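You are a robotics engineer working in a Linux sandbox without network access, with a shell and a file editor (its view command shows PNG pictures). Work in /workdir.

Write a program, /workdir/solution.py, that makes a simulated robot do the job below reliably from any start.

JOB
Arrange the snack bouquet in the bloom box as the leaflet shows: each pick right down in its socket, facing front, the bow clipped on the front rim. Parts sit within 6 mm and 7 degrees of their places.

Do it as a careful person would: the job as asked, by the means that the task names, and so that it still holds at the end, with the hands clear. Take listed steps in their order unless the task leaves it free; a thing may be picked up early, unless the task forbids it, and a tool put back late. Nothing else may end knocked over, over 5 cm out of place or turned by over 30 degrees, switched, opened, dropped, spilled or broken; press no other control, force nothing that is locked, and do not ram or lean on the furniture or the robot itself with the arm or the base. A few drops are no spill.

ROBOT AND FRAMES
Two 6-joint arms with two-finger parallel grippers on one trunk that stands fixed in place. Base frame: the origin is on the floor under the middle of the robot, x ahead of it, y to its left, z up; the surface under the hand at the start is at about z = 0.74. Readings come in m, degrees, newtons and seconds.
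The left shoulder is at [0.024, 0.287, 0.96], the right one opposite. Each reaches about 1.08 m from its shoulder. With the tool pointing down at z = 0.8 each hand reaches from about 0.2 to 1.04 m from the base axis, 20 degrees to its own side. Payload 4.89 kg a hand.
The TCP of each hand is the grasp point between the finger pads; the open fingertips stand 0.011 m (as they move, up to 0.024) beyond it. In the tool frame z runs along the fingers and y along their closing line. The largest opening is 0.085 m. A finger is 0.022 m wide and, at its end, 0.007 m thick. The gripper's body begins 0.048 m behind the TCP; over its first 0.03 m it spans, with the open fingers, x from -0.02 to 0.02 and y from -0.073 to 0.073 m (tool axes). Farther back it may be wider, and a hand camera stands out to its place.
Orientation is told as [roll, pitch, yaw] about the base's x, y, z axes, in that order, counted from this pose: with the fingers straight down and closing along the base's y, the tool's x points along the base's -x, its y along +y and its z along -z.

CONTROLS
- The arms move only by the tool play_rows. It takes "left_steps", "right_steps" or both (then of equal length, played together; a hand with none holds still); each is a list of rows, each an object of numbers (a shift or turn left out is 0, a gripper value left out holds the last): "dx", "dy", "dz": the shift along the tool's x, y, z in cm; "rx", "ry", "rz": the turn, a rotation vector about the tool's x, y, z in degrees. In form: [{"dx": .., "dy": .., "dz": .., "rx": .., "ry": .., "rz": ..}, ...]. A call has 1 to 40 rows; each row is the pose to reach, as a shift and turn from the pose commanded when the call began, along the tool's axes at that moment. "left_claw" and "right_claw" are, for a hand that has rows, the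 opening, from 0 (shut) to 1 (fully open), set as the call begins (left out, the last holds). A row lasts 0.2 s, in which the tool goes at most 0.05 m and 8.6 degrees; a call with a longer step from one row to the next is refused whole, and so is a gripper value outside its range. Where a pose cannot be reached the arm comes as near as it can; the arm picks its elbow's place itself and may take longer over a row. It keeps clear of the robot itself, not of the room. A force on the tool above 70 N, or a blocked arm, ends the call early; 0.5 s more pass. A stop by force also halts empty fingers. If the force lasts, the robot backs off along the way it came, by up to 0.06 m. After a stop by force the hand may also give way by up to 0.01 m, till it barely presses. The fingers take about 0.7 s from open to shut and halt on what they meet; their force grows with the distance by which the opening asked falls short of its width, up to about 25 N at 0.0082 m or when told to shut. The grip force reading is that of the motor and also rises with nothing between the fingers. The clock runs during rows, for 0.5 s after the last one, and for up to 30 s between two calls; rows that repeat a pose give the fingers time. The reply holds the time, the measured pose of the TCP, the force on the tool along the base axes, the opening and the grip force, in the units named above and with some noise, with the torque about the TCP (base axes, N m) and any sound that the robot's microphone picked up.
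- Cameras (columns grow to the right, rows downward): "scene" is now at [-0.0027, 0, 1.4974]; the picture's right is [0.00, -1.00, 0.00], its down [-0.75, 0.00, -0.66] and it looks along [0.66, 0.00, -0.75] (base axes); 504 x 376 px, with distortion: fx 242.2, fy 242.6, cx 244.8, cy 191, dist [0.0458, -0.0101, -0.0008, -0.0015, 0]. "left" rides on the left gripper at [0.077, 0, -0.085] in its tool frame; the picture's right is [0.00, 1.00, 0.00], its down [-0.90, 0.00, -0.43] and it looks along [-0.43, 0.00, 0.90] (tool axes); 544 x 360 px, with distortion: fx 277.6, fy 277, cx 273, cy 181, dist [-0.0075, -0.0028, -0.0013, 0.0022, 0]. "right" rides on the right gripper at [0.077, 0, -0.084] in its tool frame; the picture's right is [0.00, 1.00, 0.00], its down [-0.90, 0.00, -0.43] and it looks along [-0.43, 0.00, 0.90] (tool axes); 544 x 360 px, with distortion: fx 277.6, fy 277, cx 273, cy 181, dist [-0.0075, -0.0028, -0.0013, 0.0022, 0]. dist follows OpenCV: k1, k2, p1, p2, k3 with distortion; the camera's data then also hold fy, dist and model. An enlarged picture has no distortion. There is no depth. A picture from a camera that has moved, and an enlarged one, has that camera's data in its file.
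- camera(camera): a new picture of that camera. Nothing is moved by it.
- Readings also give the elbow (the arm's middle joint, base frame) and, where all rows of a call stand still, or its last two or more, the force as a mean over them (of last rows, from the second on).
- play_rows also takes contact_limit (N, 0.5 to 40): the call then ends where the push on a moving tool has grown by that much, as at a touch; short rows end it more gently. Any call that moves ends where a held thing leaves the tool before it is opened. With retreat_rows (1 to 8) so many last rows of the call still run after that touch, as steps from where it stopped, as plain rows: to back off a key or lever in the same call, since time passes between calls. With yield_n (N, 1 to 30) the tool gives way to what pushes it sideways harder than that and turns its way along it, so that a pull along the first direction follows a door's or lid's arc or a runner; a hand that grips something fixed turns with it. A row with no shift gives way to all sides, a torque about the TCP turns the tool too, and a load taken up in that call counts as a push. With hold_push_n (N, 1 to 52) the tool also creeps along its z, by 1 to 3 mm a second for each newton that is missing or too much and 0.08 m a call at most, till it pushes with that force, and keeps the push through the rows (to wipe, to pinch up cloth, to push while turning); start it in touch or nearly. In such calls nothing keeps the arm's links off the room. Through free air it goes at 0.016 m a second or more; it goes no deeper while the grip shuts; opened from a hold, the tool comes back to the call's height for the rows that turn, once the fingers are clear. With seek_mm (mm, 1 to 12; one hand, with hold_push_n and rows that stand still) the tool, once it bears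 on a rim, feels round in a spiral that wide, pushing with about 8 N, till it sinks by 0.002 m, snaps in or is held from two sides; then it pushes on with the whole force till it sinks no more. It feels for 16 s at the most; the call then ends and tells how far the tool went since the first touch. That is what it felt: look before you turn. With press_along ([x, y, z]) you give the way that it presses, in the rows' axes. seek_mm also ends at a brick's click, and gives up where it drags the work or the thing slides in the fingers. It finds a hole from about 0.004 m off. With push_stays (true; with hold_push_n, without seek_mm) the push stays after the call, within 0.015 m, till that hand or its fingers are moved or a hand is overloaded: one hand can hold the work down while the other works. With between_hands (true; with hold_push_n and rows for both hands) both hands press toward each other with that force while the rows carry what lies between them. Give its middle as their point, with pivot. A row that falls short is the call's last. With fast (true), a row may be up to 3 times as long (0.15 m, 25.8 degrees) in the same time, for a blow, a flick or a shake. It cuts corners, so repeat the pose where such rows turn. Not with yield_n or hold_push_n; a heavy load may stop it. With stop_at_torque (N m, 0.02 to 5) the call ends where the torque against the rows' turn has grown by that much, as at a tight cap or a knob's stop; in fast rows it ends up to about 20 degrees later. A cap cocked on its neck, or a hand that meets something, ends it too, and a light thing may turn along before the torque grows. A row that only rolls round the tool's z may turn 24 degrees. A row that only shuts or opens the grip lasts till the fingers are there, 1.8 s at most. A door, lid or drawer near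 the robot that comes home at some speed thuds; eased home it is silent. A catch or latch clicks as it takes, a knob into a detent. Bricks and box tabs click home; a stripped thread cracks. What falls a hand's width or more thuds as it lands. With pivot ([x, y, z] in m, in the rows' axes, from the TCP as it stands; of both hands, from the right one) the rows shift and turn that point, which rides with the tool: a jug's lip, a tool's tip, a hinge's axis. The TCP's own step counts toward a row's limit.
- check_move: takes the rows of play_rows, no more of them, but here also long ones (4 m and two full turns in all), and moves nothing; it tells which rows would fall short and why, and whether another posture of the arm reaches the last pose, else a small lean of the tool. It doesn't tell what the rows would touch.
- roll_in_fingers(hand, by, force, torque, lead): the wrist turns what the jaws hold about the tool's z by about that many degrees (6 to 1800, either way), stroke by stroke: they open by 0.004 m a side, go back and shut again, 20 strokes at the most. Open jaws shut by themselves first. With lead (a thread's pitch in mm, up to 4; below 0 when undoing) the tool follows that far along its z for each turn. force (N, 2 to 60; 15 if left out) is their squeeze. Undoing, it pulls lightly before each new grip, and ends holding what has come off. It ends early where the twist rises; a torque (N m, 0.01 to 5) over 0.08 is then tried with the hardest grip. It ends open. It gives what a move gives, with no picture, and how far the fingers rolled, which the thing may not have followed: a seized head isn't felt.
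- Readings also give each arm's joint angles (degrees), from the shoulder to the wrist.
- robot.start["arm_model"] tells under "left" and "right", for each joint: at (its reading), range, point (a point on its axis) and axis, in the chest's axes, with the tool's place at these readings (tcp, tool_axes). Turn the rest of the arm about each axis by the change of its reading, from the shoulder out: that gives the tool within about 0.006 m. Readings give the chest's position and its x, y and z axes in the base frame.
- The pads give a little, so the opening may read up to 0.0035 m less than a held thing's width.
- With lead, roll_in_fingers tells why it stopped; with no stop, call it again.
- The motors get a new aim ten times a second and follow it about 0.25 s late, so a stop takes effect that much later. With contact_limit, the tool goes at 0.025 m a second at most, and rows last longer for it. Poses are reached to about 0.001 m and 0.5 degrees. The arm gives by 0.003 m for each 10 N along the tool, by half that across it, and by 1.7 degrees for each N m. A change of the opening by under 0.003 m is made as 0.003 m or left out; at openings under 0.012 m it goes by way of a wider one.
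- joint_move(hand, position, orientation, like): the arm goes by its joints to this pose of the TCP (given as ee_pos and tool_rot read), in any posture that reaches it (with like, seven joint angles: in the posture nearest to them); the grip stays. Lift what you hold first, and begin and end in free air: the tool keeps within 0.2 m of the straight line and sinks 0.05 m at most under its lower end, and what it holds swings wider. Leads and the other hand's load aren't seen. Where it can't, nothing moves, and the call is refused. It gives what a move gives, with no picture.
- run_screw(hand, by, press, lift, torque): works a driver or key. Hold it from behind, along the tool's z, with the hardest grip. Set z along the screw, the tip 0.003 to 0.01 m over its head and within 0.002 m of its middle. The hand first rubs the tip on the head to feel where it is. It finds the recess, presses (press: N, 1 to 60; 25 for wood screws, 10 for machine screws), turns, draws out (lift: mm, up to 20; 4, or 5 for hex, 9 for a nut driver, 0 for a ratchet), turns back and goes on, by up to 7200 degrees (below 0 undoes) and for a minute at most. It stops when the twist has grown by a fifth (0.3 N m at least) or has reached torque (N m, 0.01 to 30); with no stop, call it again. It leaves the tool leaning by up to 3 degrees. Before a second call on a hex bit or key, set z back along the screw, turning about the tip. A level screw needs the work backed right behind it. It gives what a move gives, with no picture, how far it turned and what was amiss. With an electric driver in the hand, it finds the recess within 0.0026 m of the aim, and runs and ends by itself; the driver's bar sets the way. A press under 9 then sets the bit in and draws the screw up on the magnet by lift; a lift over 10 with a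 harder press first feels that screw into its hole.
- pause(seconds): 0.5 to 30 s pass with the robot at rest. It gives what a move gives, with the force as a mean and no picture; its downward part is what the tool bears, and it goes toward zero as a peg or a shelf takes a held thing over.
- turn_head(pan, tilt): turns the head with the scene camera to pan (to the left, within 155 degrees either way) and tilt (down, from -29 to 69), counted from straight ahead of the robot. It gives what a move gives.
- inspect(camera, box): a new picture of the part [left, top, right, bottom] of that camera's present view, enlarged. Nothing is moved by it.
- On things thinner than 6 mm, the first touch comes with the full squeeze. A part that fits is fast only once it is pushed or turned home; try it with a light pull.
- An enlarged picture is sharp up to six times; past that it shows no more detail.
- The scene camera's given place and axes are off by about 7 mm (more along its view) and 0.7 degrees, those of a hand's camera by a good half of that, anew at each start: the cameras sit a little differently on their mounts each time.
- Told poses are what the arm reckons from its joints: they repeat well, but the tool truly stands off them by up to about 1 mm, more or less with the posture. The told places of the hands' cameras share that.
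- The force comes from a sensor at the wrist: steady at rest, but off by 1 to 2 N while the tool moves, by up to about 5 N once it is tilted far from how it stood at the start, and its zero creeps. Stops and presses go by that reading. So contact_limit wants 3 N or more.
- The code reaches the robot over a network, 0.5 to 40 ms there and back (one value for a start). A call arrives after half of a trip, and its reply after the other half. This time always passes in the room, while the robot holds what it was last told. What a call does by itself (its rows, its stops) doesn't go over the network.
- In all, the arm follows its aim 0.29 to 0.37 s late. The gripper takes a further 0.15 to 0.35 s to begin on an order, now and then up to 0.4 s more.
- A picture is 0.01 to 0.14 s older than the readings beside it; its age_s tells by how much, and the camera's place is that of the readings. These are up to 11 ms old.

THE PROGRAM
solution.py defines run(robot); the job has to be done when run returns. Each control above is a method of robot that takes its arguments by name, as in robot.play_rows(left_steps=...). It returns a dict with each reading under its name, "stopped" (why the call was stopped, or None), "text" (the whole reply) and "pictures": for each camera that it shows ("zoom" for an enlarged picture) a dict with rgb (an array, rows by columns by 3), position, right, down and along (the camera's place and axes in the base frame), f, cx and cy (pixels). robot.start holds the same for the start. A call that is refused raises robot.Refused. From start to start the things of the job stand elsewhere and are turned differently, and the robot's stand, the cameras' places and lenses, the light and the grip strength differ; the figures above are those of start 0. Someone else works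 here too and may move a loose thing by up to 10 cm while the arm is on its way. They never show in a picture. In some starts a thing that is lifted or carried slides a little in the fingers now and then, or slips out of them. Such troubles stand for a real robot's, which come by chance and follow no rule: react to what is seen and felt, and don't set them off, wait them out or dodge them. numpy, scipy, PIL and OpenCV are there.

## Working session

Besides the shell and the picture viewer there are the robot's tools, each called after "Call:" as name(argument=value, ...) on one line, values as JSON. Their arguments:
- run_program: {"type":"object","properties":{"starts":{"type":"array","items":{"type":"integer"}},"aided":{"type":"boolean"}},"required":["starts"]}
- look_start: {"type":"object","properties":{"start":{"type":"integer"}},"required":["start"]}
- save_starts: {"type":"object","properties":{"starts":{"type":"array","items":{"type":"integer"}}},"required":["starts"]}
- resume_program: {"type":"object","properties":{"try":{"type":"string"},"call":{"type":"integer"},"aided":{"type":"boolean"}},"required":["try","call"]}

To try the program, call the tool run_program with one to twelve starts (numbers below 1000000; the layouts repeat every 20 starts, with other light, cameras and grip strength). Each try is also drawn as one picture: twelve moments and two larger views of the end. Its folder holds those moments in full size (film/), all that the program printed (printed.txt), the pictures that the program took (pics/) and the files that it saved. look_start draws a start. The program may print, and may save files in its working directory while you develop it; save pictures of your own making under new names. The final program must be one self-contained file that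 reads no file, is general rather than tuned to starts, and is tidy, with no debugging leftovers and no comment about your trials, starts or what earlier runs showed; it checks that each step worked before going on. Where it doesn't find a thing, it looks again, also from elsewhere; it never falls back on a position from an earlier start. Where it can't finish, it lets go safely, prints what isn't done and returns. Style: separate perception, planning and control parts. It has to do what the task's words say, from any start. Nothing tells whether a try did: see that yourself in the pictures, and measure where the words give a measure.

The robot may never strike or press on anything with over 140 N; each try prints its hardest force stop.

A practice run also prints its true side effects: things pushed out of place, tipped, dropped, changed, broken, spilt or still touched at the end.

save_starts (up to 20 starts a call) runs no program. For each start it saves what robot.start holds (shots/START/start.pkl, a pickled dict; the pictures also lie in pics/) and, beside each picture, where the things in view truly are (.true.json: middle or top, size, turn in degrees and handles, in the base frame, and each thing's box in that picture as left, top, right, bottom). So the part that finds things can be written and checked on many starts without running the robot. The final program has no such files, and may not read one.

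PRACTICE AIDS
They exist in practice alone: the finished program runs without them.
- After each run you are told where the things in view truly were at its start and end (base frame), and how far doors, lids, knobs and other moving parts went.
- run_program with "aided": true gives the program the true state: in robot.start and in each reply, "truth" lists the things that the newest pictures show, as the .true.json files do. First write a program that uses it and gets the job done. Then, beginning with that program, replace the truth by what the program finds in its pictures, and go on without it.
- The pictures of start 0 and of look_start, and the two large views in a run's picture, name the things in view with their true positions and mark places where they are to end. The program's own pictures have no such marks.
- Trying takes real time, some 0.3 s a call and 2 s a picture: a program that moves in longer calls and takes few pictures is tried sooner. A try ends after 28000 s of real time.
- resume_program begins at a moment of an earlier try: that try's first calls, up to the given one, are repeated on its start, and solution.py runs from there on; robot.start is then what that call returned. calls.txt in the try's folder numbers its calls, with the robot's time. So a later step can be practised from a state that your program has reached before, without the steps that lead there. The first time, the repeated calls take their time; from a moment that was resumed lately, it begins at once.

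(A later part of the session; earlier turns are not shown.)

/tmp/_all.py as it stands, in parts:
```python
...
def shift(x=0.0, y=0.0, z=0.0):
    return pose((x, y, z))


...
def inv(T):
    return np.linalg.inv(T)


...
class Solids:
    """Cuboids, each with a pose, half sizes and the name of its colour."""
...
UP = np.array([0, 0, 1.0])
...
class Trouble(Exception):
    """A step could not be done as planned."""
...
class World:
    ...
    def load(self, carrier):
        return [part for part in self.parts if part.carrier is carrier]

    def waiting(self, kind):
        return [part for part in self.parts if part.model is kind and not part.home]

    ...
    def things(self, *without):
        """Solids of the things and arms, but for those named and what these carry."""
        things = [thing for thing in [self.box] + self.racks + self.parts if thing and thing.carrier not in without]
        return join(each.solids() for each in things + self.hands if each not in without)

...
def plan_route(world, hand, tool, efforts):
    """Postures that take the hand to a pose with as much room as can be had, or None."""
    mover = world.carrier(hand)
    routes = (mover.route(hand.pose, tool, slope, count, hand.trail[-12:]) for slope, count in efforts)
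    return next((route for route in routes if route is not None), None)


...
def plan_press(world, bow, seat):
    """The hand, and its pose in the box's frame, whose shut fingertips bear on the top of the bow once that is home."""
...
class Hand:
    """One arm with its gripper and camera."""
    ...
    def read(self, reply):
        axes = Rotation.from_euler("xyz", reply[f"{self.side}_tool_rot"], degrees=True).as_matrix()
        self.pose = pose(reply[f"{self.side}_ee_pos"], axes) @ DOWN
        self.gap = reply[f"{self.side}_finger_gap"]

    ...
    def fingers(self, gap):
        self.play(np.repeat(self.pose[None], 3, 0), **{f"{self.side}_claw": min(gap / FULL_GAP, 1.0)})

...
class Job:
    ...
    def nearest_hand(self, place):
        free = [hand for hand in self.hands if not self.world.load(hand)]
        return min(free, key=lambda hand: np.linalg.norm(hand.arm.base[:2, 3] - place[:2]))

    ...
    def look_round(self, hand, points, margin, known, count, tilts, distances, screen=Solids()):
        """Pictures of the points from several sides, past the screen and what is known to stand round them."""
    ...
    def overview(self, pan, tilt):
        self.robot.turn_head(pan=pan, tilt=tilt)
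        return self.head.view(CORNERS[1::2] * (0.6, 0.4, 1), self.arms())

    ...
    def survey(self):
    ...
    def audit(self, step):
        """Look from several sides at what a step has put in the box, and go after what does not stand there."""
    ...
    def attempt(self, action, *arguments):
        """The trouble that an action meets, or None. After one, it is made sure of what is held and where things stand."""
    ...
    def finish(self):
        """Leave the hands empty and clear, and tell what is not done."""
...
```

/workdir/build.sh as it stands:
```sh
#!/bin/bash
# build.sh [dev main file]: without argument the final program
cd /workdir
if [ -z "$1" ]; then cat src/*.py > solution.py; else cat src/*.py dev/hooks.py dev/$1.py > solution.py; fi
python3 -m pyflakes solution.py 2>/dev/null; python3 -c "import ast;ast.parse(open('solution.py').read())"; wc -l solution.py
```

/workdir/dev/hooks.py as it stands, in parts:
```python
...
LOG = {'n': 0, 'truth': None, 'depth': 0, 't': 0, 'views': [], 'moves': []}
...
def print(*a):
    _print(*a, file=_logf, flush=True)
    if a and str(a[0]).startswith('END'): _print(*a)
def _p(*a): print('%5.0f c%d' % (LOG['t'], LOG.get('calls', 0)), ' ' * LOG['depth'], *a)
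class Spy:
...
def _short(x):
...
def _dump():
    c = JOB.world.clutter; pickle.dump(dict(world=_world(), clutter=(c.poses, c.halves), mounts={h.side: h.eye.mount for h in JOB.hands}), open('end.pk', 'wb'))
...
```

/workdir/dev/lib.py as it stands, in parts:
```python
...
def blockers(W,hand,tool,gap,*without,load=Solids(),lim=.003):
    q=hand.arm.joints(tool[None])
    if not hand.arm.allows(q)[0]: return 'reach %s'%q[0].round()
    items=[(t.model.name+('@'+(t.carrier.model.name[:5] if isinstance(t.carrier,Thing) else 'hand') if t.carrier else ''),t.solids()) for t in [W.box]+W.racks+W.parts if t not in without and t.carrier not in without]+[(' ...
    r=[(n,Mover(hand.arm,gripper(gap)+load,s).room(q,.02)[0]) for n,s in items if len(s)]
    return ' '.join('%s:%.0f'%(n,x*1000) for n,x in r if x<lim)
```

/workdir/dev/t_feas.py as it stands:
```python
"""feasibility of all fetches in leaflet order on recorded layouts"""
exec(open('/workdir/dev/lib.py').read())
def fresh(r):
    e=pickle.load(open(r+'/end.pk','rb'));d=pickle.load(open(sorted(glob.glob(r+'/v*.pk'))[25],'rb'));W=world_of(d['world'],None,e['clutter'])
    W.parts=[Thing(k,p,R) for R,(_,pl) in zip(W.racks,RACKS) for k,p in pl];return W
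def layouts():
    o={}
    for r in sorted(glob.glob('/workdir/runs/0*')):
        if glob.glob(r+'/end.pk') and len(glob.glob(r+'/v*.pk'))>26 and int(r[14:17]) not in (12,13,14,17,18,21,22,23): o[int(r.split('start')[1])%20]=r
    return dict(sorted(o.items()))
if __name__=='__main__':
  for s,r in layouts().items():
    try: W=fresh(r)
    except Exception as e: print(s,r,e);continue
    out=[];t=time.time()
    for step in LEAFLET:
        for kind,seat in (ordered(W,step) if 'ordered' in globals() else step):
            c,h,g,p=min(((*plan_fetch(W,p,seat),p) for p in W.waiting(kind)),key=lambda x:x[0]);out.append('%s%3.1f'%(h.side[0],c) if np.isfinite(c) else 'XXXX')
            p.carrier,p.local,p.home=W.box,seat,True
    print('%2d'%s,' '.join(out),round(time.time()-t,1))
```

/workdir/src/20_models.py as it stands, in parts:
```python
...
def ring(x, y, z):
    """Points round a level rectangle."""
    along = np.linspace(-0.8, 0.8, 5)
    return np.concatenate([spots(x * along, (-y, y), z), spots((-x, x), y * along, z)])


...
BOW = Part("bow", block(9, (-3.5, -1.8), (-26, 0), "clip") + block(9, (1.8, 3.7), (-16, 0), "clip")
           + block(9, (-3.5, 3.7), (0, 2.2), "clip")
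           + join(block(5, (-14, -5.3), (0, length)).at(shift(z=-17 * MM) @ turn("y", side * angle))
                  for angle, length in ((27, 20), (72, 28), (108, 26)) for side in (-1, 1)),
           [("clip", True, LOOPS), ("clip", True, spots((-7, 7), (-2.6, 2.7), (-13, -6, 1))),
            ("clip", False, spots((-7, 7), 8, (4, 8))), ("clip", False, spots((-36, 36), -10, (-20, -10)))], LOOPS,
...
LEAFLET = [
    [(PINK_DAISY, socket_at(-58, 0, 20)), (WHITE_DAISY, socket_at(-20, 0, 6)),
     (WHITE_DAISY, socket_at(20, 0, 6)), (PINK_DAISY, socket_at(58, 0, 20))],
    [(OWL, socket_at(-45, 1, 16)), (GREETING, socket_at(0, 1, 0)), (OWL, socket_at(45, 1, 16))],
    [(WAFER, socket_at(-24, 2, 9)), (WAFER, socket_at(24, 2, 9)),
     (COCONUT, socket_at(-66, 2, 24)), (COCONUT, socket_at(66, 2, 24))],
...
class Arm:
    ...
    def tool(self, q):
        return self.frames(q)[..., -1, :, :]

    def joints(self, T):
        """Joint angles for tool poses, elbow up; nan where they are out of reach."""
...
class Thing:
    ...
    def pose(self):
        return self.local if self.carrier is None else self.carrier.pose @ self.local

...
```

```bash
cd /workdir && cat > /tmp/d3.py <<'E'
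exec(open('/workdir/dev/t_feas.py').read().split("if __name__")[0])
for s,r in layouts().items():
    W=fresh(r)
    for step in LEAFLET:
        for kind,seat in step:
            p=W.waiting(kind)[0];p.carrier,p.local,p.home=W.box,seat,True
    p.local=seat@shift(z=.012);t=time.time()
    try:
        h,T=plan_press(W,p,seat);Tl=inv(seat)@T;h.gap=0
        print(s,h.side,'z',Tl[:3,2],'y',Tl[:3,1],blockers(W,h,W.box.pose@T,0,p,lim=.006),'%.1fs'%(time.time()-t),plan_route(W,h,pose(UP*.03)@W.box.pose@T,[(.15,120)]) is not None)
    except Trouble as e: print(s,e)
E
python3 /tmp/d3.py
```

```text
0 right z [ 0.    0.89 -0.45] y [0.   0.45 0.89] bloom box:3 white daisy@bloom:5 white daisy@bloom:5 0.0s True
1 left z [ 0.    0.89 -0.45] y [0.   0.45 0.89] bloom box:3 white daisy@bloom:5 white daisy@bloom:5 0.1s True
2 left z [ 0.    0.89 -0.45] y [0.   0.45 0.89] bloom box:3 white daisy@bloom:5 white daisy@bloom:5 0.1s True
3 right z [-0.    0.89 -0.45] y [-0.   -0.45 -0.89] bloom box:3 white daisy@bloom:5 white daisy@bloom:5 0.1s True
5 right z [ 0.    0.89 -0.45] y [0.   0.45 0.89] bloom box:3 white daisy@bloom:5 white daisy@bloom:5 0.1s True
7 left z [ 0.    0.83 -0.56] y [-1.  0.  0.] bloom box:3 white daisy@bloom:2 white daisy@bloom:2 0.1s True
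9 right z [-0.    0.89 -0.45] y [-0.   -0.45 -0.89] bloom box:3 white daisy@bloom:5 white daisy@bloom:5 0.1s True
11 left z [ 0.    0.89 -0.45] y [0.   0.45 0.89] bloom box:3 white daisy@bloom:5 white daisy@bloom:5 0.1s True
12 left z [ 0.    0.83 -0.56] y [-1.  0.  0.] bloom box:3 white daisy@bloom:2 white daisy@bloom:2 0.1s True
14 right z [-0.    0.75 -0.66] y [ 1. -0. -0.] bloom box:3 white daisy@bloom:1 white daisy@bloom:1 0.1s True
15 left z [-0.    0.89 -0.45] y [-0.   -0.45 -0.89] bloom box:3 white daisy@bloom:5 white daisy@bloom:5 0.1s True
16 right z [-0.    0.89 -0.45] y [-0.   -0.45 -0.89] bloom box:3 white daisy@bloom:5 white daisy@bloom:5 0.1s True
```

```bash
cd /workdir && for r in runs/020*; do echo $r $(tail -1 $r/calls.txt) $(tail -1 $r/log.txt | cut -c1-80) $(ls $r/v*.pk | wc -l); done; du -sh runs; df -h /workdir | tail -1; grep -h 'Moved\|is not where' runs/020*/log.txt | grep Trouble: | sort | uniq -c; cat runs/020_start29/printed.txt | head
```

```text
runs/020_start20 766 1824.9 s play_rows END ['bow'] cpu 85 162
runs/020_start21 1376 3556.4 s play_rows END ['pink daisy', 'pink daisy', 'coconut'] cpu 459 409
runs/020_start22 1255 3004.9 s play_rows END ['greeting', 'owl', 'wafer'] cpu 128 259
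runs/020_start23 808 1944.8 s play_rows END [] cpu 104 183
runs/020_start27 1168 3155.1 s play_rows END ['white daisy', 'white daisy', 'coconut'] cpu 407 341
runs/020_start29 782 1929.6 s play_rows END [] cpu 108 185
runs/020_start31 683 1636.1 s play_rows END ['coconut'] cpu 77 148
runs/020_start34 974 2424.7 s play_rows END ['bow'] cpu 137 241
runs/020_start36 875 2144.3 s play_rows END ['bow'] cpu 109 195
runs/020_start5 915 2342.9 s play_rows END ['white daisy', 'bow'] cpu 251 247
2.2G	runs
/dev/vda        252G  3.7G   78G   5% /
      1 Trouble: the bloom box is not where it was.
      1 Trouble: the flower rack is not where it was.
     16 Trouble: the pink daisy is not where it lay.
     13 Trouble: the white daisy is not where it lay.
END [] cpu 108
```

```bash
cd /workdir && cat > dev/inject.py <<'E'
# practice only: let held parts fall at random moments, to exercise the recovery
INJ = dict(p=0.0, left=None, rng=None, kinds=None, n=0)
_grasp = Job.grasp
def _gr(s, hand, part, grip, width, pinched=False):
    _grasp(s, hand, part, grip, width, pinched); r = INJ['rng']; INJ['left'] = None
    fresh = not pinched and not getattr(s, 'passing', 0)
    if r.random() < (INJ['kinds'] or {}).get(part.model.name, INJ['p']) * (1 if fresh else 0.2) and INJ['n'] > 0:
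        INJ['left'] = r.choice([r.uniform(0.01, 0.25), r.uniform(0.1, 0.8)])
Job.grasp = _gr
_swing = Hand.swing
def _sw(s, q, pace):
    if INJ['left'] is not None and JOB.world.load(s):
        a = s.arm.joints(s.pose); d = np.linalg.norm(np.diff(s.arm.tool(np.linspace(a, q, 20))[:, :3, 3], axis=0), axis=1).sum()
        if d > INJ['left']:
            _swing(s, a + (q - a) * INJ['left'] / d, pace); INJ['left'] = None; INJ['n'] -= 1; part = JOB.world.load(s)[0]
            INJ['kinds'] = {k: v for k, v in (INJ['kinds'] or {}).items() if k != part.model.name}
            _p('DROP', part.model.name, _short(part.pose)); s.fingers(s.gap + 0.012); raise Trouble('injected drop')
        INJ['left'] -= d
    _swing(s, q, pace)
Hand.swing = _sw
def seed(robot): INJ['rng'] = np.random.default_rng(zlib.crc32(robot.start['pictures']['scene']['rgb'].tobytes()))
E
cat dev/inject.py > dev/main_bow.py; cat >> dev/main_bow.py <<'E'
def run(robot):
    seed(robot); job = Job(Spy(robot)); t0 = time.process_time(); W = job.world
    try:
        job.survey(); drop = INJ['rng'].random() < 0.7; INJ.update(n=1, kinds={'bow': float(drop)})
        kind, seat = LEAFLET[-1][0]
        for k in range(3):
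            if not W.waiting(BOW) or job.attempt(job.fill, kind, seat, 0) is None: break
        if W.missing:
            job.overview(0, 50); c = np.array([t['centre'] for t in LOG['truth'] if 'bow' in t['name']] + [W.missing[0][1]])[0]; _p('bow at', c)
            job.look_round(job.nearest_hand(c), c + ring(70, 70, 5), 0.1, Solids(), 3, (15, 30, 45), (0.34, 0.42), W.things(*job.hands))
            c = np.array([t['centre'] for t in LOG['truth'] if 'bow' in t['name']] + [c])[0]
            job.look_round(job.nearest_hand(c), c + ring(25, 25, 0), 0.03, Solids(), 5, (20, 35, 50, 60), (0.24, 0.3, 0.36), W.things(*job.hands))
        else: job.audit(LEAFLET[-1])
        job.finish()
    except Exception: traceback.print_exc(file=_logf)
    _dump(); print('END', [p.model.name for p in W.parts if p.home], 'cpu', time.process_time() - t0)
E
./build.sh main_bow
```

```text
2023 solution.py
```

Call:
run_program(starts=[20,36,34,5,0,1,2,3,7,8,9,11], aided=true)

```text
start 20: the program ran to its end; ended at 165 s after 71 calls; force stops 0; side effects: bq bow on the floor; picture: runs/024_start20/film.png
truly, at the start (base frame, m): bloom box middle [0.691, -0.006, 0.774], turned 39.0 degrees; pink daisy pick middle [0.834, -0.244, 0.801], turned -31.0 degrees; white daisy pick middle [0.783, -0.143, 0.801], turned -31.0 degrees; white daisy pick middle [0.865, -0.192, 0.801], turned -31.0 degrees; pink daisy pick middle [0.814, -0.092, 0.801], turned -31.0 degrees; owl pick middle [0.848, -0.035, 0.828], turned -31.0 degrees; greeting pick middle [0.899, -0.136, 0.823], turned -31.0 degrees; owl pick middle [0.93, -0.085, 0.828], turned -31.0 degrees; coconut pick middle [0.422, 0.168, 0.837], turned -73.0 degrees; wafer pick middle [0.479, 0.186, 0.848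], turned -73.0 degrees; wafer pick middle [0.507, 0.094, 0.848], turned -73.0 degrees; coconut pick middle [0.437, 0.039, 0.763], turned 55.0 degrees; money pick middle [0.54, 0.205, 0.874], turned -73.0 degrees; money pick middle [0.569, 0.113, 0.874], turned -73.0 degrees; money pick middle [0.597, 0.223, 0.874], turned -73.0 degrees; clip-on bow middle [0.752, -0.193, 0.786], turned -31.0 degrees
truly, at the end (base frame, m): bloom box middle [0.691, -0.006, 0.774], turned 39.0 degrees; pink daisy pick middle [0.834, -0.244, 0.801], turned -31.0 degrees; white daisy pick middle [0.783, -0.143, 0.801], turned -31.0 degrees; white daisy pick middle [0.865, -0.192, 0.801], turned -31.0 degrees; pink daisy pick middle [0.814, -0.092, 0.801], turned -31.0 degrees; owl pick middle [0.848, -0.035, 0.828], turned -31.0 degrees; greeting pick middle [0.899, -0.136, 0.823], turned -31.0 degrees; owl pick middle [0.93, -0.085, 0.828], turned -31.0 degrees; coconut pick middle [0.422, 0.168, 0.837], turned -73.0 degrees; wafer pick middle [0.479, 0.186, 0.848], turned -73.0 degrees; wafer pick middle [0.507, 0.094, 0.848], turned -73.0 degrees; coconut pick middle [0.437, 0.039, 0.763], turned 55.0 degrees; money pick middle [0.54, 0.205, 0.874], turned -73.0 degrees; money pick middle [0.569, 0.113, 0.874], turned -73.0 degrees; money pick middle [0.597, 0.223, 0.874], turned -73.0 degrees; clip-on bow middle [0.447, -0.802, 0.01], turned -170.0 degrees
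END [] cpu 14.503271955

start 36: the program ran to its end; ended at 161 s after 75 calls; force stops 0; side effects: none; picture: runs/024_start36/film.png
truly, at the start (base frame, m): bloom box middle [0.582, 0.036, 0.774], turned -18.0 degrees; pink daisy pick middle [0.446, -0.289, 0.801], turned -75.0 degrees; white daisy pick middle [0.479, -0.181, 0.801], turned -75.0 degrees; white daisy pick middle [0.504, -0.274, 0.801], turned -75.0 degrees; pink daisy pick middle [0.553, -0.161, 0.771], turned 112.0 degrees; owl pick middle [0.601, -0.148, 0.828], turned -75.0 degrees; greeting pick middle [0.568, -0.256, 0.823], turned -75.0 degrees; owl pick middle [0.626, -0.241, 0.828], turned -75.0 degrees; coconut pick middle [0.591, 0.324, 0.76], turned 133.0 degrees; wafer pick middle [0.576, 0.279, 0.848], turned -82.0 degrees; wafer pick middle [0.59, 0.184, 0.848], turned -82.0 degrees; coconut pick middle [0.531, 0.175, 0.837], turned -82.0 degrees; money pick middle [0.64, 0.288, 0.874], turned -82.0 degrees; money pick middle [0.653, 0.193, 0.874], turned -82.0 degrees; money pick middle [0.699, 0.296, 0.874], turned -82.0 degrees; clip-on bow middle [0.422, -0.196, 0.786], turned -75.0 degrees
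truly, at the end (base frame, m): bloom box middle [0.582, 0.036, 0.774], turned -18.0 degrees; white daisy pick middle [0.479, -0.181, 0.801], turned -75.0 degrees; pink daisy pick middle [0.553, -0.161, 0.771], turned 112.0 degrees; owl pick middle [0.601, -0.148, 0.828], turned -75.0 degrees; greeting pick middle [0.568, -0.256, 0.823], turned -75.0 degrees; owl pick middle [0.626, -0.241, 0.828], turned -75.0 degrees; coconut pick middle [0.591, 0.324, 0.76], turned 133.0 degrees; wafer pick middle [0.576, 0.279, 0.848], turned -82.0 degrees; wafer pick middle [0.59, 0.184, 0.848], turned -82.0 degrees; coconut pick middle [0.531, 0.175, 0.837], turned -82.0 degrees; money pick middle [0.64, 0.288, 0.874], turned -82.0 degrees; money pick middle [0.653, 0.193, 0.874], turned -82.0 degrees; money pick middle [0.699, 0.296, 0.874], turned -82.0 degrees; clip-on bow middle [0.207, -0.053, 0.056], turned 161.0 degrees; trimmings rack middle [0.528, -0.217, 0.77], turned -75.0 degrees; snack rack middle [0.621, 0.237, 0.759], turned -82.0 degrees
END [] cpu 14.375792569

start 34: the program ran to its end; ended at 198 s after 92 calls; force stops 0; side effects: none; picture: runs/024_start34/film.png
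truly, at the start (base frame, m): bloom box middle [0.63, 0.052, 0.774], turned 66.0 degrees; pink daisy pick middle [0.612, -0.321, 0.801], turned -90.0 degrees; white daisy pick middle [0.672, -0.225, 0.801], turned -90.0 degrees; white daisy pick middle [0.651, -0.316, 0.762], turned -160.0 degrees; pink daisy pick middle [0.732, -0.225, 0.801], turned -90.0 degrees; owl pick middle [0.798, -0.225, 0.828], turned -90.0 degrees; greeting pick middle [0.738, -0.321, 0.823], turned -90.0 degrees; owl pick middle [0.798, -0.321, 0.828], turned -90.0 degrees; coconut pick middle [0.531, 0.386, 0.747], turned 21.0 degrees; wafer pick middle [0.64, 0.364, 0.848], turned -85.0 degrees; wafer pick middle [0.648, 0.268, 0.848], turned -85.0 degrees; coconut pick middle [0.59, 0.205, 0.747], turned -90.0 degrees; money pick middle [0.703, 0.369, 0.874], turned -85.0 degrees; money pick middle [0.711, 0.274, 0.874], turned -85.0 degrees; money pick middle [0.763, 0.374, 0.874], turned -85.0 degrees; clip-on bow middle [0.613, -0.225, 0.786], turned -90.0 degrees
truly, at the end (base frame, m): bloom box middle [0.63, 0.052, 0.774], turned 66.0 degrees; pink daisy pick middle [0.612, -0.321, 0.801], turned -90.0 degrees; white daisy pick middle [0.672, -0.225, 0.801], turned -90.0 degrees; white daisy pick middle [0.651, -0.316, 0.762], turned -160.0 degrees; pink daisy pick middle [0.732, -0.225, 0.801], turned -90.0 degrees; owl pick middle [0.798, -0.225, 0.828], turned -90.0 degrees; greeting pick middle [0.738, -0.321, 0.823], turned -90.0 degrees; owl pick middle [0.798, -0.321, 0.828], turned -90.0 degrees; coconut pick middle [0.531, 0.386, 0.747], turned 21.0 degrees; wafer pick middle [0.64, 0.364, 0.848], turned -85.0 degrees; wafer pick middle [0.648, 0.268, 0.848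], turned -85.0 degrees; coconut pick middle [0.59, 0.205, 0.747], turned -90.0 degrees; money pick middle [0.703, 0.369, 0.874], turned -85.0 degrees; money pick middle [0.711, 0.274, 0.874], turned -85.0 degrees; money pick middle [0.763, 0.374, 0.874], turned -85.0 degrees; clip-on bow middle [0.634, -0.153, 0.75], turned 171.0 degrees
END [] cpu 14.964435433

start 5: the program ran to its end; ended at 204 s after 92 calls; force stops 0; side effects: none; picture: runs/024_start5/film.png
truly, at the start (base frame, m): bloom box middle [0.53, -0.046, 0.774], turned -155.0 degrees; pink daisy pick middle [0.516, -0.292, 0.801], turned -97.0 degrees; white daisy pick middle [0.587, -0.203, 0.801], turned -97.0 degrees; white daisy pick middle [0.576, -0.299, 0.801], turned -97.0 degrees; pink daisy pick middle [0.646, -0.21, 0.801], turned -97.0 degrees; owl pick middle [0.712, -0.218, 0.828], turned -97.0 degrees; greeting pick middle [0.641, -0.306, 0.823], turned -97.0 degrees; owl pick middle [0.701, -0.313, 0.828], turned -97.0 degrees; coconut pick middle [0.455, 0.25, 0.837], turned -95.0 degrees; wafer pick middle [0.514, 0.245, 0.848], turned -95.0 degrees; wafer pick middle [0.506, 0.149, 0.848], turned -95.0 degrees; coconut pick middle [0.447, 0.154, 0.837], turned -95.0 degrees; money pick middle [0.578, 0.24, 0.874], turned -95.0 degrees; money pick middle [0.57, 0.144, 0.874], turned -95.0 degrees; money pick middle [0.638, 0.235, 0.874], turned -95.0 degrees; clip-on bow middle [0.529, -0.196, 0.786], turned -97.0 degrees
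truly, at the end (base frame, m): bloom box middle [0.53, -0.046, 0.774], turned -155.0 degrees; pink daisy pick middle [0.516, -0.292, 0.801], turned -97.0 degrees; white daisy pick middle [0.587, -0.203, 0.801], turned -97.0 degrees; white daisy pick middle [0.576, -0.299, 0.801], turned -97.0 degrees; pink daisy pick middle [0.646, -0.21, 0.801], turned -97.0 degrees; owl pick middle [0.712, -0.218, 0.828], turned -97.0 degrees; greeting pick middle [0.641, -0.306, 0.823], turned -97.0 degrees; owl pick middle [0.701, -0.313, 0.828], turned -97.0 degrees; coconut pick middle [0.455, 0.25, 0.837], turned -95.0 degrees; wafer pick middle [0.514, 0.245, 0.848], turned -95.0 degrees; wafer pick middle [0.506, 0.149, 0.848], turned -95.0 degrees; coconut pick middle [0.447, 0.154, 0.837], turned -95.0 degrees; money pick middle [0.578, 0.24, 0.874], turned -95.0 degrees; money pick middle [0.57, 0.144, 0.874], turned -95.0 degrees; money pick middle [0.638, 0.235, 0.874], turned -95.0 degrees; clip-on bow middle [0.414, 0.093, 0.751], turned -139.0 degrees
END [] cpu 14.135238912

start 0: the program ran to its end; ended at 272 s after 120 calls; force stops 0; side effects: none; picture: runs/024_start0/film.png
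truly, at the start (base frame, m): bloom box middle [0.691, -0.006, 0.774], turned 39.0 degrees; pink daisy pick middle [0.834, -0.244, 0.801], turned -31.0 degrees; white daisy pick middle [0.783, -0.143, 0.801], turned -31.0 degrees; white daisy pick middle [0.865, -0.192, 0.801], turned -31.0 degrees; pink daisy pick middle [0.814, -0.092, 0.801], turned -31.0 degrees; owl pick middle [0.848, -0.035, 0.828], turned -31.0 degrees; greeting pick middle [0.899, -0.136, 0.823], turned -31.0 degrees; owl pick middle [0.93, -0.085, 0.828], turned -31.0 degrees; coconut pick middle [0.422, 0.168, 0.837], turned -73.0 degrees; wafer pick middle [0.479, 0.186, 0.848], turned -73.0 degrees; wafer pick middle [0.507, 0.094, 0.848], turned -73.0 degrees; coconut pick middle [0.437, 0.039, 0.763], turned 55.0 degrees; money pick middle [0.54, 0.205, 0.874], turned -73.0 degrees; money pick middle [0.569, 0.113, 0.874], turned -73.0 degrees; money pick middle [0.597, 0.223, 0.874], turned -73.0 degrees; clip-on bow middle [0.752, -0.193, 0.786], turned -31.0 degrees
truly, at the end (base frame, m): bloom box middle [0.689, -0.004, 0.774], turned 39.0 degrees; pink daisy pick middle [0.834, -0.244, 0.801], turned -31.0 degrees; white daisy pick middle [0.783, -0.143, 0.801], turned -31.0 degrees; white daisy pick middle [0.865, -0.192, 0.801], turned -31.0 degrees; pink daisy pick middle [0.814, -0.092, 0.801], turned -31.0 degrees; owl pick middle [0.848, -0.035, 0.828], turned -31.0 degrees; greeting pick middle [0.899, -0.136, 0.823], turned -31.0 degrees; owl pick middle [0.93, -0.085, 0.828], turned -31.0 degrees; coconut pick middle [0.422, 0.168, 0.837], turned -73.0 degrees; wafer pick middle [0.479, 0.186, 0.848], turned -73.0 degrees; wafer pick middle [0.507, 0.094, 0.848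], turned -73.0 degrees; coconut pick middle [0.437, 0.039, 0.763], turned 55.0 degrees; money pick middle [0.54, 0.205, 0.874], turned -73.0 degrees; money pick middle [0.569, 0.113, 0.874], turned -73.0 degrees; money pick middle [0.597, 0.223, 0.874], turned -73.0 degrees; clip-on bow middle [0.728, -0.051, 0.795], turned 38.0 degrees
END ['bow'] cpu 16.459570147

start 1: the program ran to its end; ended at 257 s after 116 calls; force stops 0; side effects: none; picture: runs/024_start1/film.png
truly, at the start (base frame, m): bloom box middle [0.611, 0.037, 0.774], turned -59.0 degrees; pink daisy pick middle [0.463, -0.254, 0.801], turned -122.0 degrees; white daisy pick middle [0.565, -0.205, 0.801], turned -122.0 degrees; white daisy pick middle [0.537, -0.293, 0.762], turned 20.0 degrees; pink daisy pick middle [0.615, -0.237, 0.801], turned -122.0 degrees; owl pick middle [0.671, -0.272, 0.828], turned -122.0 degrees; greeting pick middle [0.569, -0.321, 0.823], turned -122.0 degrees; owl pick middle [0.62, -0.353, 0.828], turned -122.0 degrees; coconut pick middle [0.566, 0.336, 0.837], turned -91.0 degrees; wafer pick middle [0.625, 0.335, 0.848], turned -91.0 degrees; wafer pick middle [0.624, 0.239, 0.848], turned -91.0 degrees; coconut pick middle [0.565, 0.24, 0.837], turned -91.0 degrees; money pick middle [0.689, 0.334, 0.874], turned -91.0 degrees; money pick middle [0.688, 0.238, 0.874], turned -91.0 degrees; money pick middle [0.749, 0.334, 0.874], turned -91.0 degrees; clip-on bow middle [0.515, -0.173, 0.786], turned -122.0 degrees
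truly, at the end (base frame, m): bloom box middle [0.612, 0.037, 0.774], turned -59.0 degrees; pink daisy pick middle [0.463, -0.254, 0.801], turned -122.0 degrees; white daisy pick middle [0.565, -0.205, 0.801], turned -122.0 degrees; white daisy pick middle [0.537, -0.293, 0.762], turned 19.0 degrees; pink daisy pick middle [0.616, -0.237, 0.801], turned -122.0 degrees; owl pick middle [0.671, -0.272, 0.828], turned -122.0 degrees; greeting pick middle [0.569, -0.321, 0.823], turned -122.0 degrees; owl pick middle [0.62, -0.353, 0.828], turned -122.0 degrees; coconut pick middle [0.566, 0.336, 0.837], turned -91.0 degrees; wafer pick middle [0.625, 0.335, 0.848], turned -91.0 degrees; wafer pick middle [0.624, 0.239, 0.848], turned -91.0 degrees; coconut pick middle [0.565, 0.24, 0.837], turned -91.0 degrees; money pick middle [0.689, 0.334, 0.874], turned -91.0 degrees; money pick middle [0.688, 0.238, 0.874], turned -91.0 degrees; money pick middle [0.749, 0.334, 0.874], turned -91.0 degrees; clip-on bow middle [0.559, 0.006, 0.794], turned -59.0 degrees
END ['bow'] cpu 16.586334837000003

start 2: the program ran to its end; ended at 202 s after 92 calls; force stops 0; side effects: none; picture: runs/024_start2/film.png
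truly, at the start (base frame, m): bloom box middle [0.561, -0.045, 0.774], turned -62.0 degrees; pink daisy pick middle [0.545, -0.305, 0.801], turned -104.0 degrees; white daisy pick middle [0.627, -0.227, 0.801], turned -104.0 degrees; white daisy pick middle [0.629, -0.319, 0.762], turned 17.0 degrees; pink daisy pick middle [0.677, -0.23, 0.762], turned 158.0 degrees; owl pick middle [0.749, -0.258, 0.828], turned -104.0 degrees; greeting pick middle [0.667, -0.336, 0.823], turned -104.0 degrees; owl pick middle [0.725, -0.351, 0.828], turned -104.0 degrees; coconut pick middle [0.429, 0.215, 0.837], turned -86.0 degrees; wafer pick middle [0.489, 0.218, 0.848], turned -86.0 degrees; wafer pick middle [0.495, 0.123, 0.848], turned -86.0 degrees; coconut pick middle [0.435, 0.119, 0.837], turned -86.0 degrees; money pick middle [0.553, 0.222, 0.874], turned -86.0 degrees; money pick middle [0.559, 0.126, 0.874], turned -86.0 degrees; money pick middle [0.613, 0.226, 0.874], turned -86.0 degrees; clip-on bow middle [0.571, -0.212, 0.786], turned -104.0 degrees
truly, at the end (base frame, m): bloom box middle [0.561, -0.045, 0.774], turned -62.0 degrees; pink daisy pick middle [0.545, -0.305, 0.801], turned -104.0 degrees; white daisy pick middle [0.628, -0.227, 0.801], turned -104.0 degrees; white daisy pick middle [0.629, -0.319, 0.762], turned 17.0 degrees; pink daisy pick middle [0.677, -0.23, 0.762], turned 158.0 degrees; owl pick middle [0.749, -0.258, 0.828], turned -104.0 degrees; greeting pick middle [0.667, -0.336, 0.823], turned -104.0 degrees; owl pick middle [0.725, -0.351, 0.828], turned -104.0 degrees; coconut pick middle [0.429, 0.215, 0.837], turned -86.0 degrees; wafer pick middle [0.489, 0.218, 0.848], turned -86.0 degrees; wafer pick middle [0.495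, 0.123, 0.848], turned -86.0 degrees; coconut pick middle [0.435, 0.119, 0.837], turned -86.0 degrees; money pick middle [0.553, 0.222, 0.874], turned -86.0 degrees; money pick middle [0.559, 0.126, 0.874], turned -86.0 degrees; money pick middle [0.613, 0.226, 0.874], turned -86.0 degrees; clip-on bow middle [0.519, -0.16, 0.75], turned -97.0 degrees
END [] cpu 14.581707287999999

start 3: the program ran to its end; ended at 212 s after 92 calls; force stops 0; side effects: none; picture: runs/024_start3/film.png
truly, at the start (base frame, m): bloom box middle [0.668, -0.049, 0.774], turned -117.0 degrees; pink daisy pick middle [0.584, -0.402, 0.801], turned -98.0 degrees; white daisy pick middle [0.657, -0.316, 0.801], turned -98.0 degrees; white daisy pick middle [0.644, -0.411, 0.801], turned -98.0 degrees; pink daisy pick middle [0.71, -0.335, 0.762], turned -124.0 degrees; owl pick middle [0.782, -0.333, 0.828], turned -98.0 degrees; greeting pick middle [0.709, -0.42, 0.823], turned -98.0 degrees; owl pick middle [0.768, -0.428, 0.828], turned -98.0 degrees; coconut pick middle [0.538, 0.271, 0.757], turned 147.0 degrees; wafer pick middle [0.574, 0.226, 0.848], turned -86.0 degrees; wafer pick middle [0.58, 0.13, 0.848], turned -86.0 degrees; coconut pick middle [0.521, 0.126, 0.837], turned -86.0 degrees; money pick middle [0.638, 0.23, 0.874], turned -86.0 degrees; money pick middle [0.644, 0.134, 0.874], turned -86.0 degrees; money pick middle [0.698, 0.234, 0.874], turned -86.0 degrees; clip-on bow middle [0.599, -0.307, 0.786], turned -98.0 degrees
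truly, at the end (base frame, m): bloom box middle [0.668, -0.049, 0.774], turned -117.0 degrees; pink daisy pick middle [0.584, -0.402, 0.801], turned -98.0 degrees; white daisy pick middle [0.657, -0.316, 0.801], turned -98.0 degrees; white daisy pick middle [0.644, -0.411, 0.801], turned -98.0 degrees; pink daisy pick middle [0.71, -0.335, 0.762], turned -124.0 degrees; owl pick middle [0.782, -0.333, 0.828], turned -98.0 degrees; greeting pick middle [0.709, -0.42, 0.823], turned -98.0 degrees; owl pick middle [0.768, -0.428, 0.828], turned -98.0 degrees; coconut pick middle [0.538, 0.271, 0.757], turned 147.0 degrees; wafer pick middle [0.574, 0.226, 0.848], turned -86.0 degrees; wafer pick middle [0.58, 0.13, 0.848], turned -86.0 degrees; coconut pick middle [0.521, 0.126, 0.837], turned -86.0 degrees; money pick middle [0.638, 0.23, 0.874], turned -86.0 degrees; money pick middle [0.644, 0.134, 0.874], turned -86.0 degrees; money pick middle [0.698, 0.234, 0.874], turned -86.0 degrees; clip-on bow middle [0.66, -0.192, 0.75], turned 36.0 degrees
END [] cpu 13.768814208

start 7: the program ran to its end; ended at 193 s after 91 calls; force stops 0; side effects: none; picture: runs/024_start7/film.png
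truly, at the start (base frame, m): bloom box middle [0.625, 0.085, 0.774], turned -76.0 degrees; pink daisy pick middle [0.458, -0.212, 0.801], turned -104.0 degrees; white daisy pick middle [0.531, -0.135, 0.762], turned 0.0 degrees; white daisy pick middle [0.517, -0.227, 0.801], turned -104.0 degrees; pink daisy pick middle [0.596, -0.138, 0.762], turned 122.0 degrees; owl pick middle [0.662, -0.165, 0.828], turned -104.0 degrees; greeting pick middle [0.58, -0.243, 0.823], turned -104.0 degrees; owl pick middle [0.638, -0.258, 0.828], turned -104.0 degrees; coconut pick middle [0.538, 0.357, 0.837], turned -94.0 degrees; wafer pick middle [0.597, 0.352, 0.848], turned -94.0 degrees; wafer pick middle [0.59, 0.257, 0.848], turned -94.0 degrees; coconut pick middle [0.53, 0.261, 0.837], turned -94.0 degrees; money pick middle [0.661, 0.347, 0.874], turned -94.0 degrees; money pick middle [0.654, 0.252, 0.874], turned -94.0 degrees; money pick middle [0.721, 0.343, 0.874], turned -94.0 degrees; clip-on bow middle [0.483, -0.12, 0.786], turned -104.0 degrees
truly, at the end (base frame, m): bloom box middle [0.625, 0.085, 0.774], turned -76.0 degrees; pink daisy pick middle [0.459, -0.212, 0.801], turned -104.0 degrees; white daisy pick middle [0.531, -0.135, 0.762], turned 0.0 degrees; white daisy pick middle [0.517, -0.227, 0.801], turned -104.0 degrees; pink daisy pick middle [0.596, -0.138, 0.762], turned 122.0 degrees; owl pick middle [0.662, -0.165, 0.828], turned -104.0 degrees; greeting pick middle [0.581, -0.244, 0.823], turned -104.0 degrees; owl pick middle [0.639, -0.258, 0.828], turned -104.0 degrees; coconut pick middle [0.538, 0.357, 0.837], turned -94.0 degrees; wafer pick middle [0.597, 0.352, 0.848], turned -94.0 degrees; wafer pick middle [0.59, 0.257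, 0.848], turned -94.0 degrees; coconut pick middle [0.53, 0.261, 0.837], turned -94.0 degrees; money pick middle [0.661, 0.347, 0.874], turned -94.0 degrees; money pick middle [0.654, 0.252, 0.874], turned -94.0 degrees; money pick middle [0.721, 0.343, 0.874], turned -94.0 degrees; clip-on bow middle [0.544, -0.053, 0.75], turned -98.0 degrees
END [] cpu 15.592207563000002

start 8: the program ran to its end; ended at 191 s after 90 calls; force stops 0; side effects: none; picture: runs/024_start8/film.png
truly, at the start (base frame, m): bloom box middle [0.608, -0.002, 0.774], turned -122.0 degrees; pink daisy pick middle [0.559, -0.347, 0.801], turned -76.0 degrees; white daisy pick middle [0.594, -0.24, 0.801], turned -76.0 degrees; white daisy pick middle [0.618, -0.333, 0.801], turned -76.0 degrees; pink daisy pick middle [0.653, -0.225, 0.801], turned -76.0 degrees; owl pick middle [0.717, -0.21, 0.828], turned -76.0 degrees; greeting pick middle [0.681, -0.317, 0.823], turned -76.0 degrees; owl pick middle [0.74, -0.303, 0.828], turned -76.0 degrees; coconut pick middle [0.484, 0.298, 0.753], turned 58.0 degrees; wafer pick middle [0.61, 0.294, 0.848], turned -74.0 degrees; wafer pick middle [0.637, 0.201, 0.848], turned -74.0 degrees; coconut pick middle [0.58, 0.185, 0.837], turned -74.0 degrees; money pick middle [0.672, 0.311, 0.874], turned -74.0 degrees; money pick middle [0.699, 0.219, 0.874], turned -74.0 degrees; money pick middle [0.729, 0.328, 0.874], turned -74.0 degrees; clip-on bow middle [0.538, -0.254, 0.786], turned -76.0 degrees
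truly, at the end (base frame, m): bloom box middle [0.608, -0.002, 0.774], turned -122.0 degrees; pink daisy pick middle [0.559, -0.347, 0.801], turned -76.0 degrees; white daisy pick middle [0.595, -0.24, 0.801], turned -76.0 degrees; white daisy pick middle [0.618, -0.333, 0.801], turned -76.0 degrees; pink daisy pick middle [0.653, -0.225, 0.801], turned -76.0 degrees; owl pick middle [0.717, -0.21, 0.828], turned -76.0 degrees; greeting pick middle [0.681, -0.317, 0.823], turned -76.0 degrees; owl pick middle [0.74, -0.303, 0.828], turned -76.0 degrees; coconut pick middle [0.484, 0.298, 0.753], turned 58.0 degrees; wafer pick middle [0.61, 0.294, 0.848], turned -74.0 degrees; wafer pick middle [0.637, 0.201, 0.848], turned -74.0 degrees; coconut pick middle [0.58, 0.185, 0.837], turned -74.0 degrees; money pick middle [0.672, 0.311, 0.874], turned -74.0 degrees; money pick middle [0.699, 0.219, 0.874], turned -74.0 degrees; money pick middle [0.729, 0.328, 0.874], turned -74.0 degrees; clip-on bow middle [0.546, -0.175, 0.75], turned 63.0 degrees
END [] cpu 14.7364271

start 9: the program ran to its end; ended at 202 s after 91 calls; force stops 0; side effects: none; picture: runs/024_start9/film.png
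truly, at the start (base frame, m): bloom box middle [0.692, -0.078, 0.774], turned -137.0 degrees; pink daisy pick middle [0.529, -0.372, 0.762], turned 102.0 degrees; white daisy pick middle [0.593, -0.303, 0.801], turned -100.0 degrees; white daisy pick middle [0.577, -0.397, 0.801], turned -100.0 degrees; pink daisy pick middle [0.631, -0.316, 0.762], turned 167.0 degrees; owl pick middle [0.717, -0.324, 0.828], turned -100.0 degrees; greeting pick middle [0.641, -0.409, 0.823], turned -100.0 degrees; owl pick middle [0.7, -0.419, 0.828], turned -100.0 degrees; coconut pick middle [0.587, 0.211, 0.754], turned 42.0 degrees; wafer pick middle [0.703, 0.202, 0.848], turned -97.0 degrees; wafer pick middle [0.691, 0.106, 0.848], turned -97.0 degrees; coconut pick middle [0.632, 0.114, 0.837], turned -97.0 degrees; money pick middle [0.766, 0.194, 0.874], turned -97.0 degrees; money pick middle [0.755, 0.099, 0.874], turned -97.0 degrees; money pick middle [0.826, 0.187, 0.874], turned -97.0 degrees; clip-on bow middle [0.536, -0.292, 0.786], turned -100.0 degrees
truly, at the end (base frame, m): bloom box middle [0.692, -0.078, 0.774], turned -137.0 degrees; pink daisy pick middle [0.529, -0.372, 0.762], turned 102.0 degrees; white daisy pick middle [0.593, -0.303, 0.801], turned -100.0 degrees; white daisy pick middle [0.577, -0.397, 0.801], turned -100.0 degrees; pink daisy pick middle [0.631, -0.316, 0.762], turned 167.0 degrees; owl pick middle [0.717, -0.324, 0.828], turned -100.0 degrees; greeting pick middle [0.642, -0.409, 0.823], turned -100.0 degrees; owl pick middle [0.701, -0.419, 0.828], turned -100.0 degrees; coconut pick middle [0.587, 0.211, 0.754], turned 42.0 degrees; wafer pick middle [0.703, 0.202, 0.848], turned -97.0 degrees; wafer pick middle [0.691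, 0.106, 0.848], turned -97.0 degrees; coconut pick middle [0.632, 0.114, 0.837], turned -97.0 degrees; money pick middle [0.766, 0.194, 0.874], turned -97.0 degrees; money pick middle [0.755, 0.099, 0.874], turned -97.0 degrees; money pick middle [0.826, 0.187, 0.874], turned -97.0 degrees; clip-on bow middle [0.528, -0.15, 0.75], turned 83.0 degrees
END [] cpu 15.071209222

start 11: the program ran to its end; ended at 213 s after 93 calls; force stops 0; side effects: none; picture: runs/024_start11/film.png
truly, at the start (base frame, m): bloom box middle [0.604, -0.064, 0.774], turned -38.0 degrees; pink daisy pick middle [0.568, -0.462, 0.801], turned -64.0 degrees; white daisy pick middle [0.575, -0.351, 0.771], turned -46.0 degrees; white daisy pick middle [0.622, -0.436, 0.801], turned -64.0 degrees; pink daisy pick middle [0.633, -0.323, 0.801], turned -64.0 degrees; owl pick middle [0.692, -0.294, 0.828], turned -64.0 degrees; greeting pick middle [0.681, -0.406, 0.823], turned -64.0 degrees; owl pick middle [0.734, -0.38, 0.828], turned -64.0 degrees; coconut pick middle [0.573, 0.222, 0.837], turned -99.0 degrees; wafer pick middle [0.632, 0.213, 0.848], turned -99.0 degrees; wafer pick middle [0.617, 0.118, 0.848], turned -99.0 degrees; coconut pick middle [0.558, 0.127, 0.837], turned -99.0 degrees; money pick middle [0.695, 0.203, 0.874], turned -99.0 degrees; money pick middle [0.68, 0.108, 0.874], turned -99.0 degrees; money pick middle [0.754, 0.193, 0.874], turned -99.0 degrees; clip-on bow middle [0.526, -0.376, 0.786], turned -64.0 degrees
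truly, at the end (base frame, m): bloom box middle [0.604, -0.064, 0.774], turned -38.0 degrees; pink daisy pick middle [0.568, -0.462, 0.801], turned -64.0 degrees; white daisy pick middle [0.575, -0.351, 0.771], turned -46.0 degrees; white daisy pick middle [0.622, -0.436, 0.801], turned -64.0 degrees; pink daisy pick middle [0.633, -0.323, 0.801], turned -64.0 degrees; owl pick middle [0.692, -0.294, 0.828], turned -64.0 degrees; greeting pick middle [0.681, -0.406, 0.823], turned -64.0 degrees; owl pick middle [0.734, -0.38, 0.828], turned -64.0 degrees; coconut pick middle [0.573, 0.222, 0.837], turned -99.0 degrees; wafer pick middle [0.632, 0.213, 0.848], turned -99.0 degrees; wafer pick middle [0.617, 0.118, 0.848], turned -99.0 degrees; coconut pick middle [0.558, 0.127, 0.837], turned -99.0 degrees; money pick middle [0.695, 0.203, 0.874], turned -99.0 degrees; money pick middle [0.68, 0.108, 0.874], turned -99.0 degrees; money pick middle [0.754, 0.193, 0.874], turned -99.0 degrees; clip-on bow middle [0.391, -0.165, 0.75], turned 125.0 degrees
END [] cpu 14.083418417999999
```

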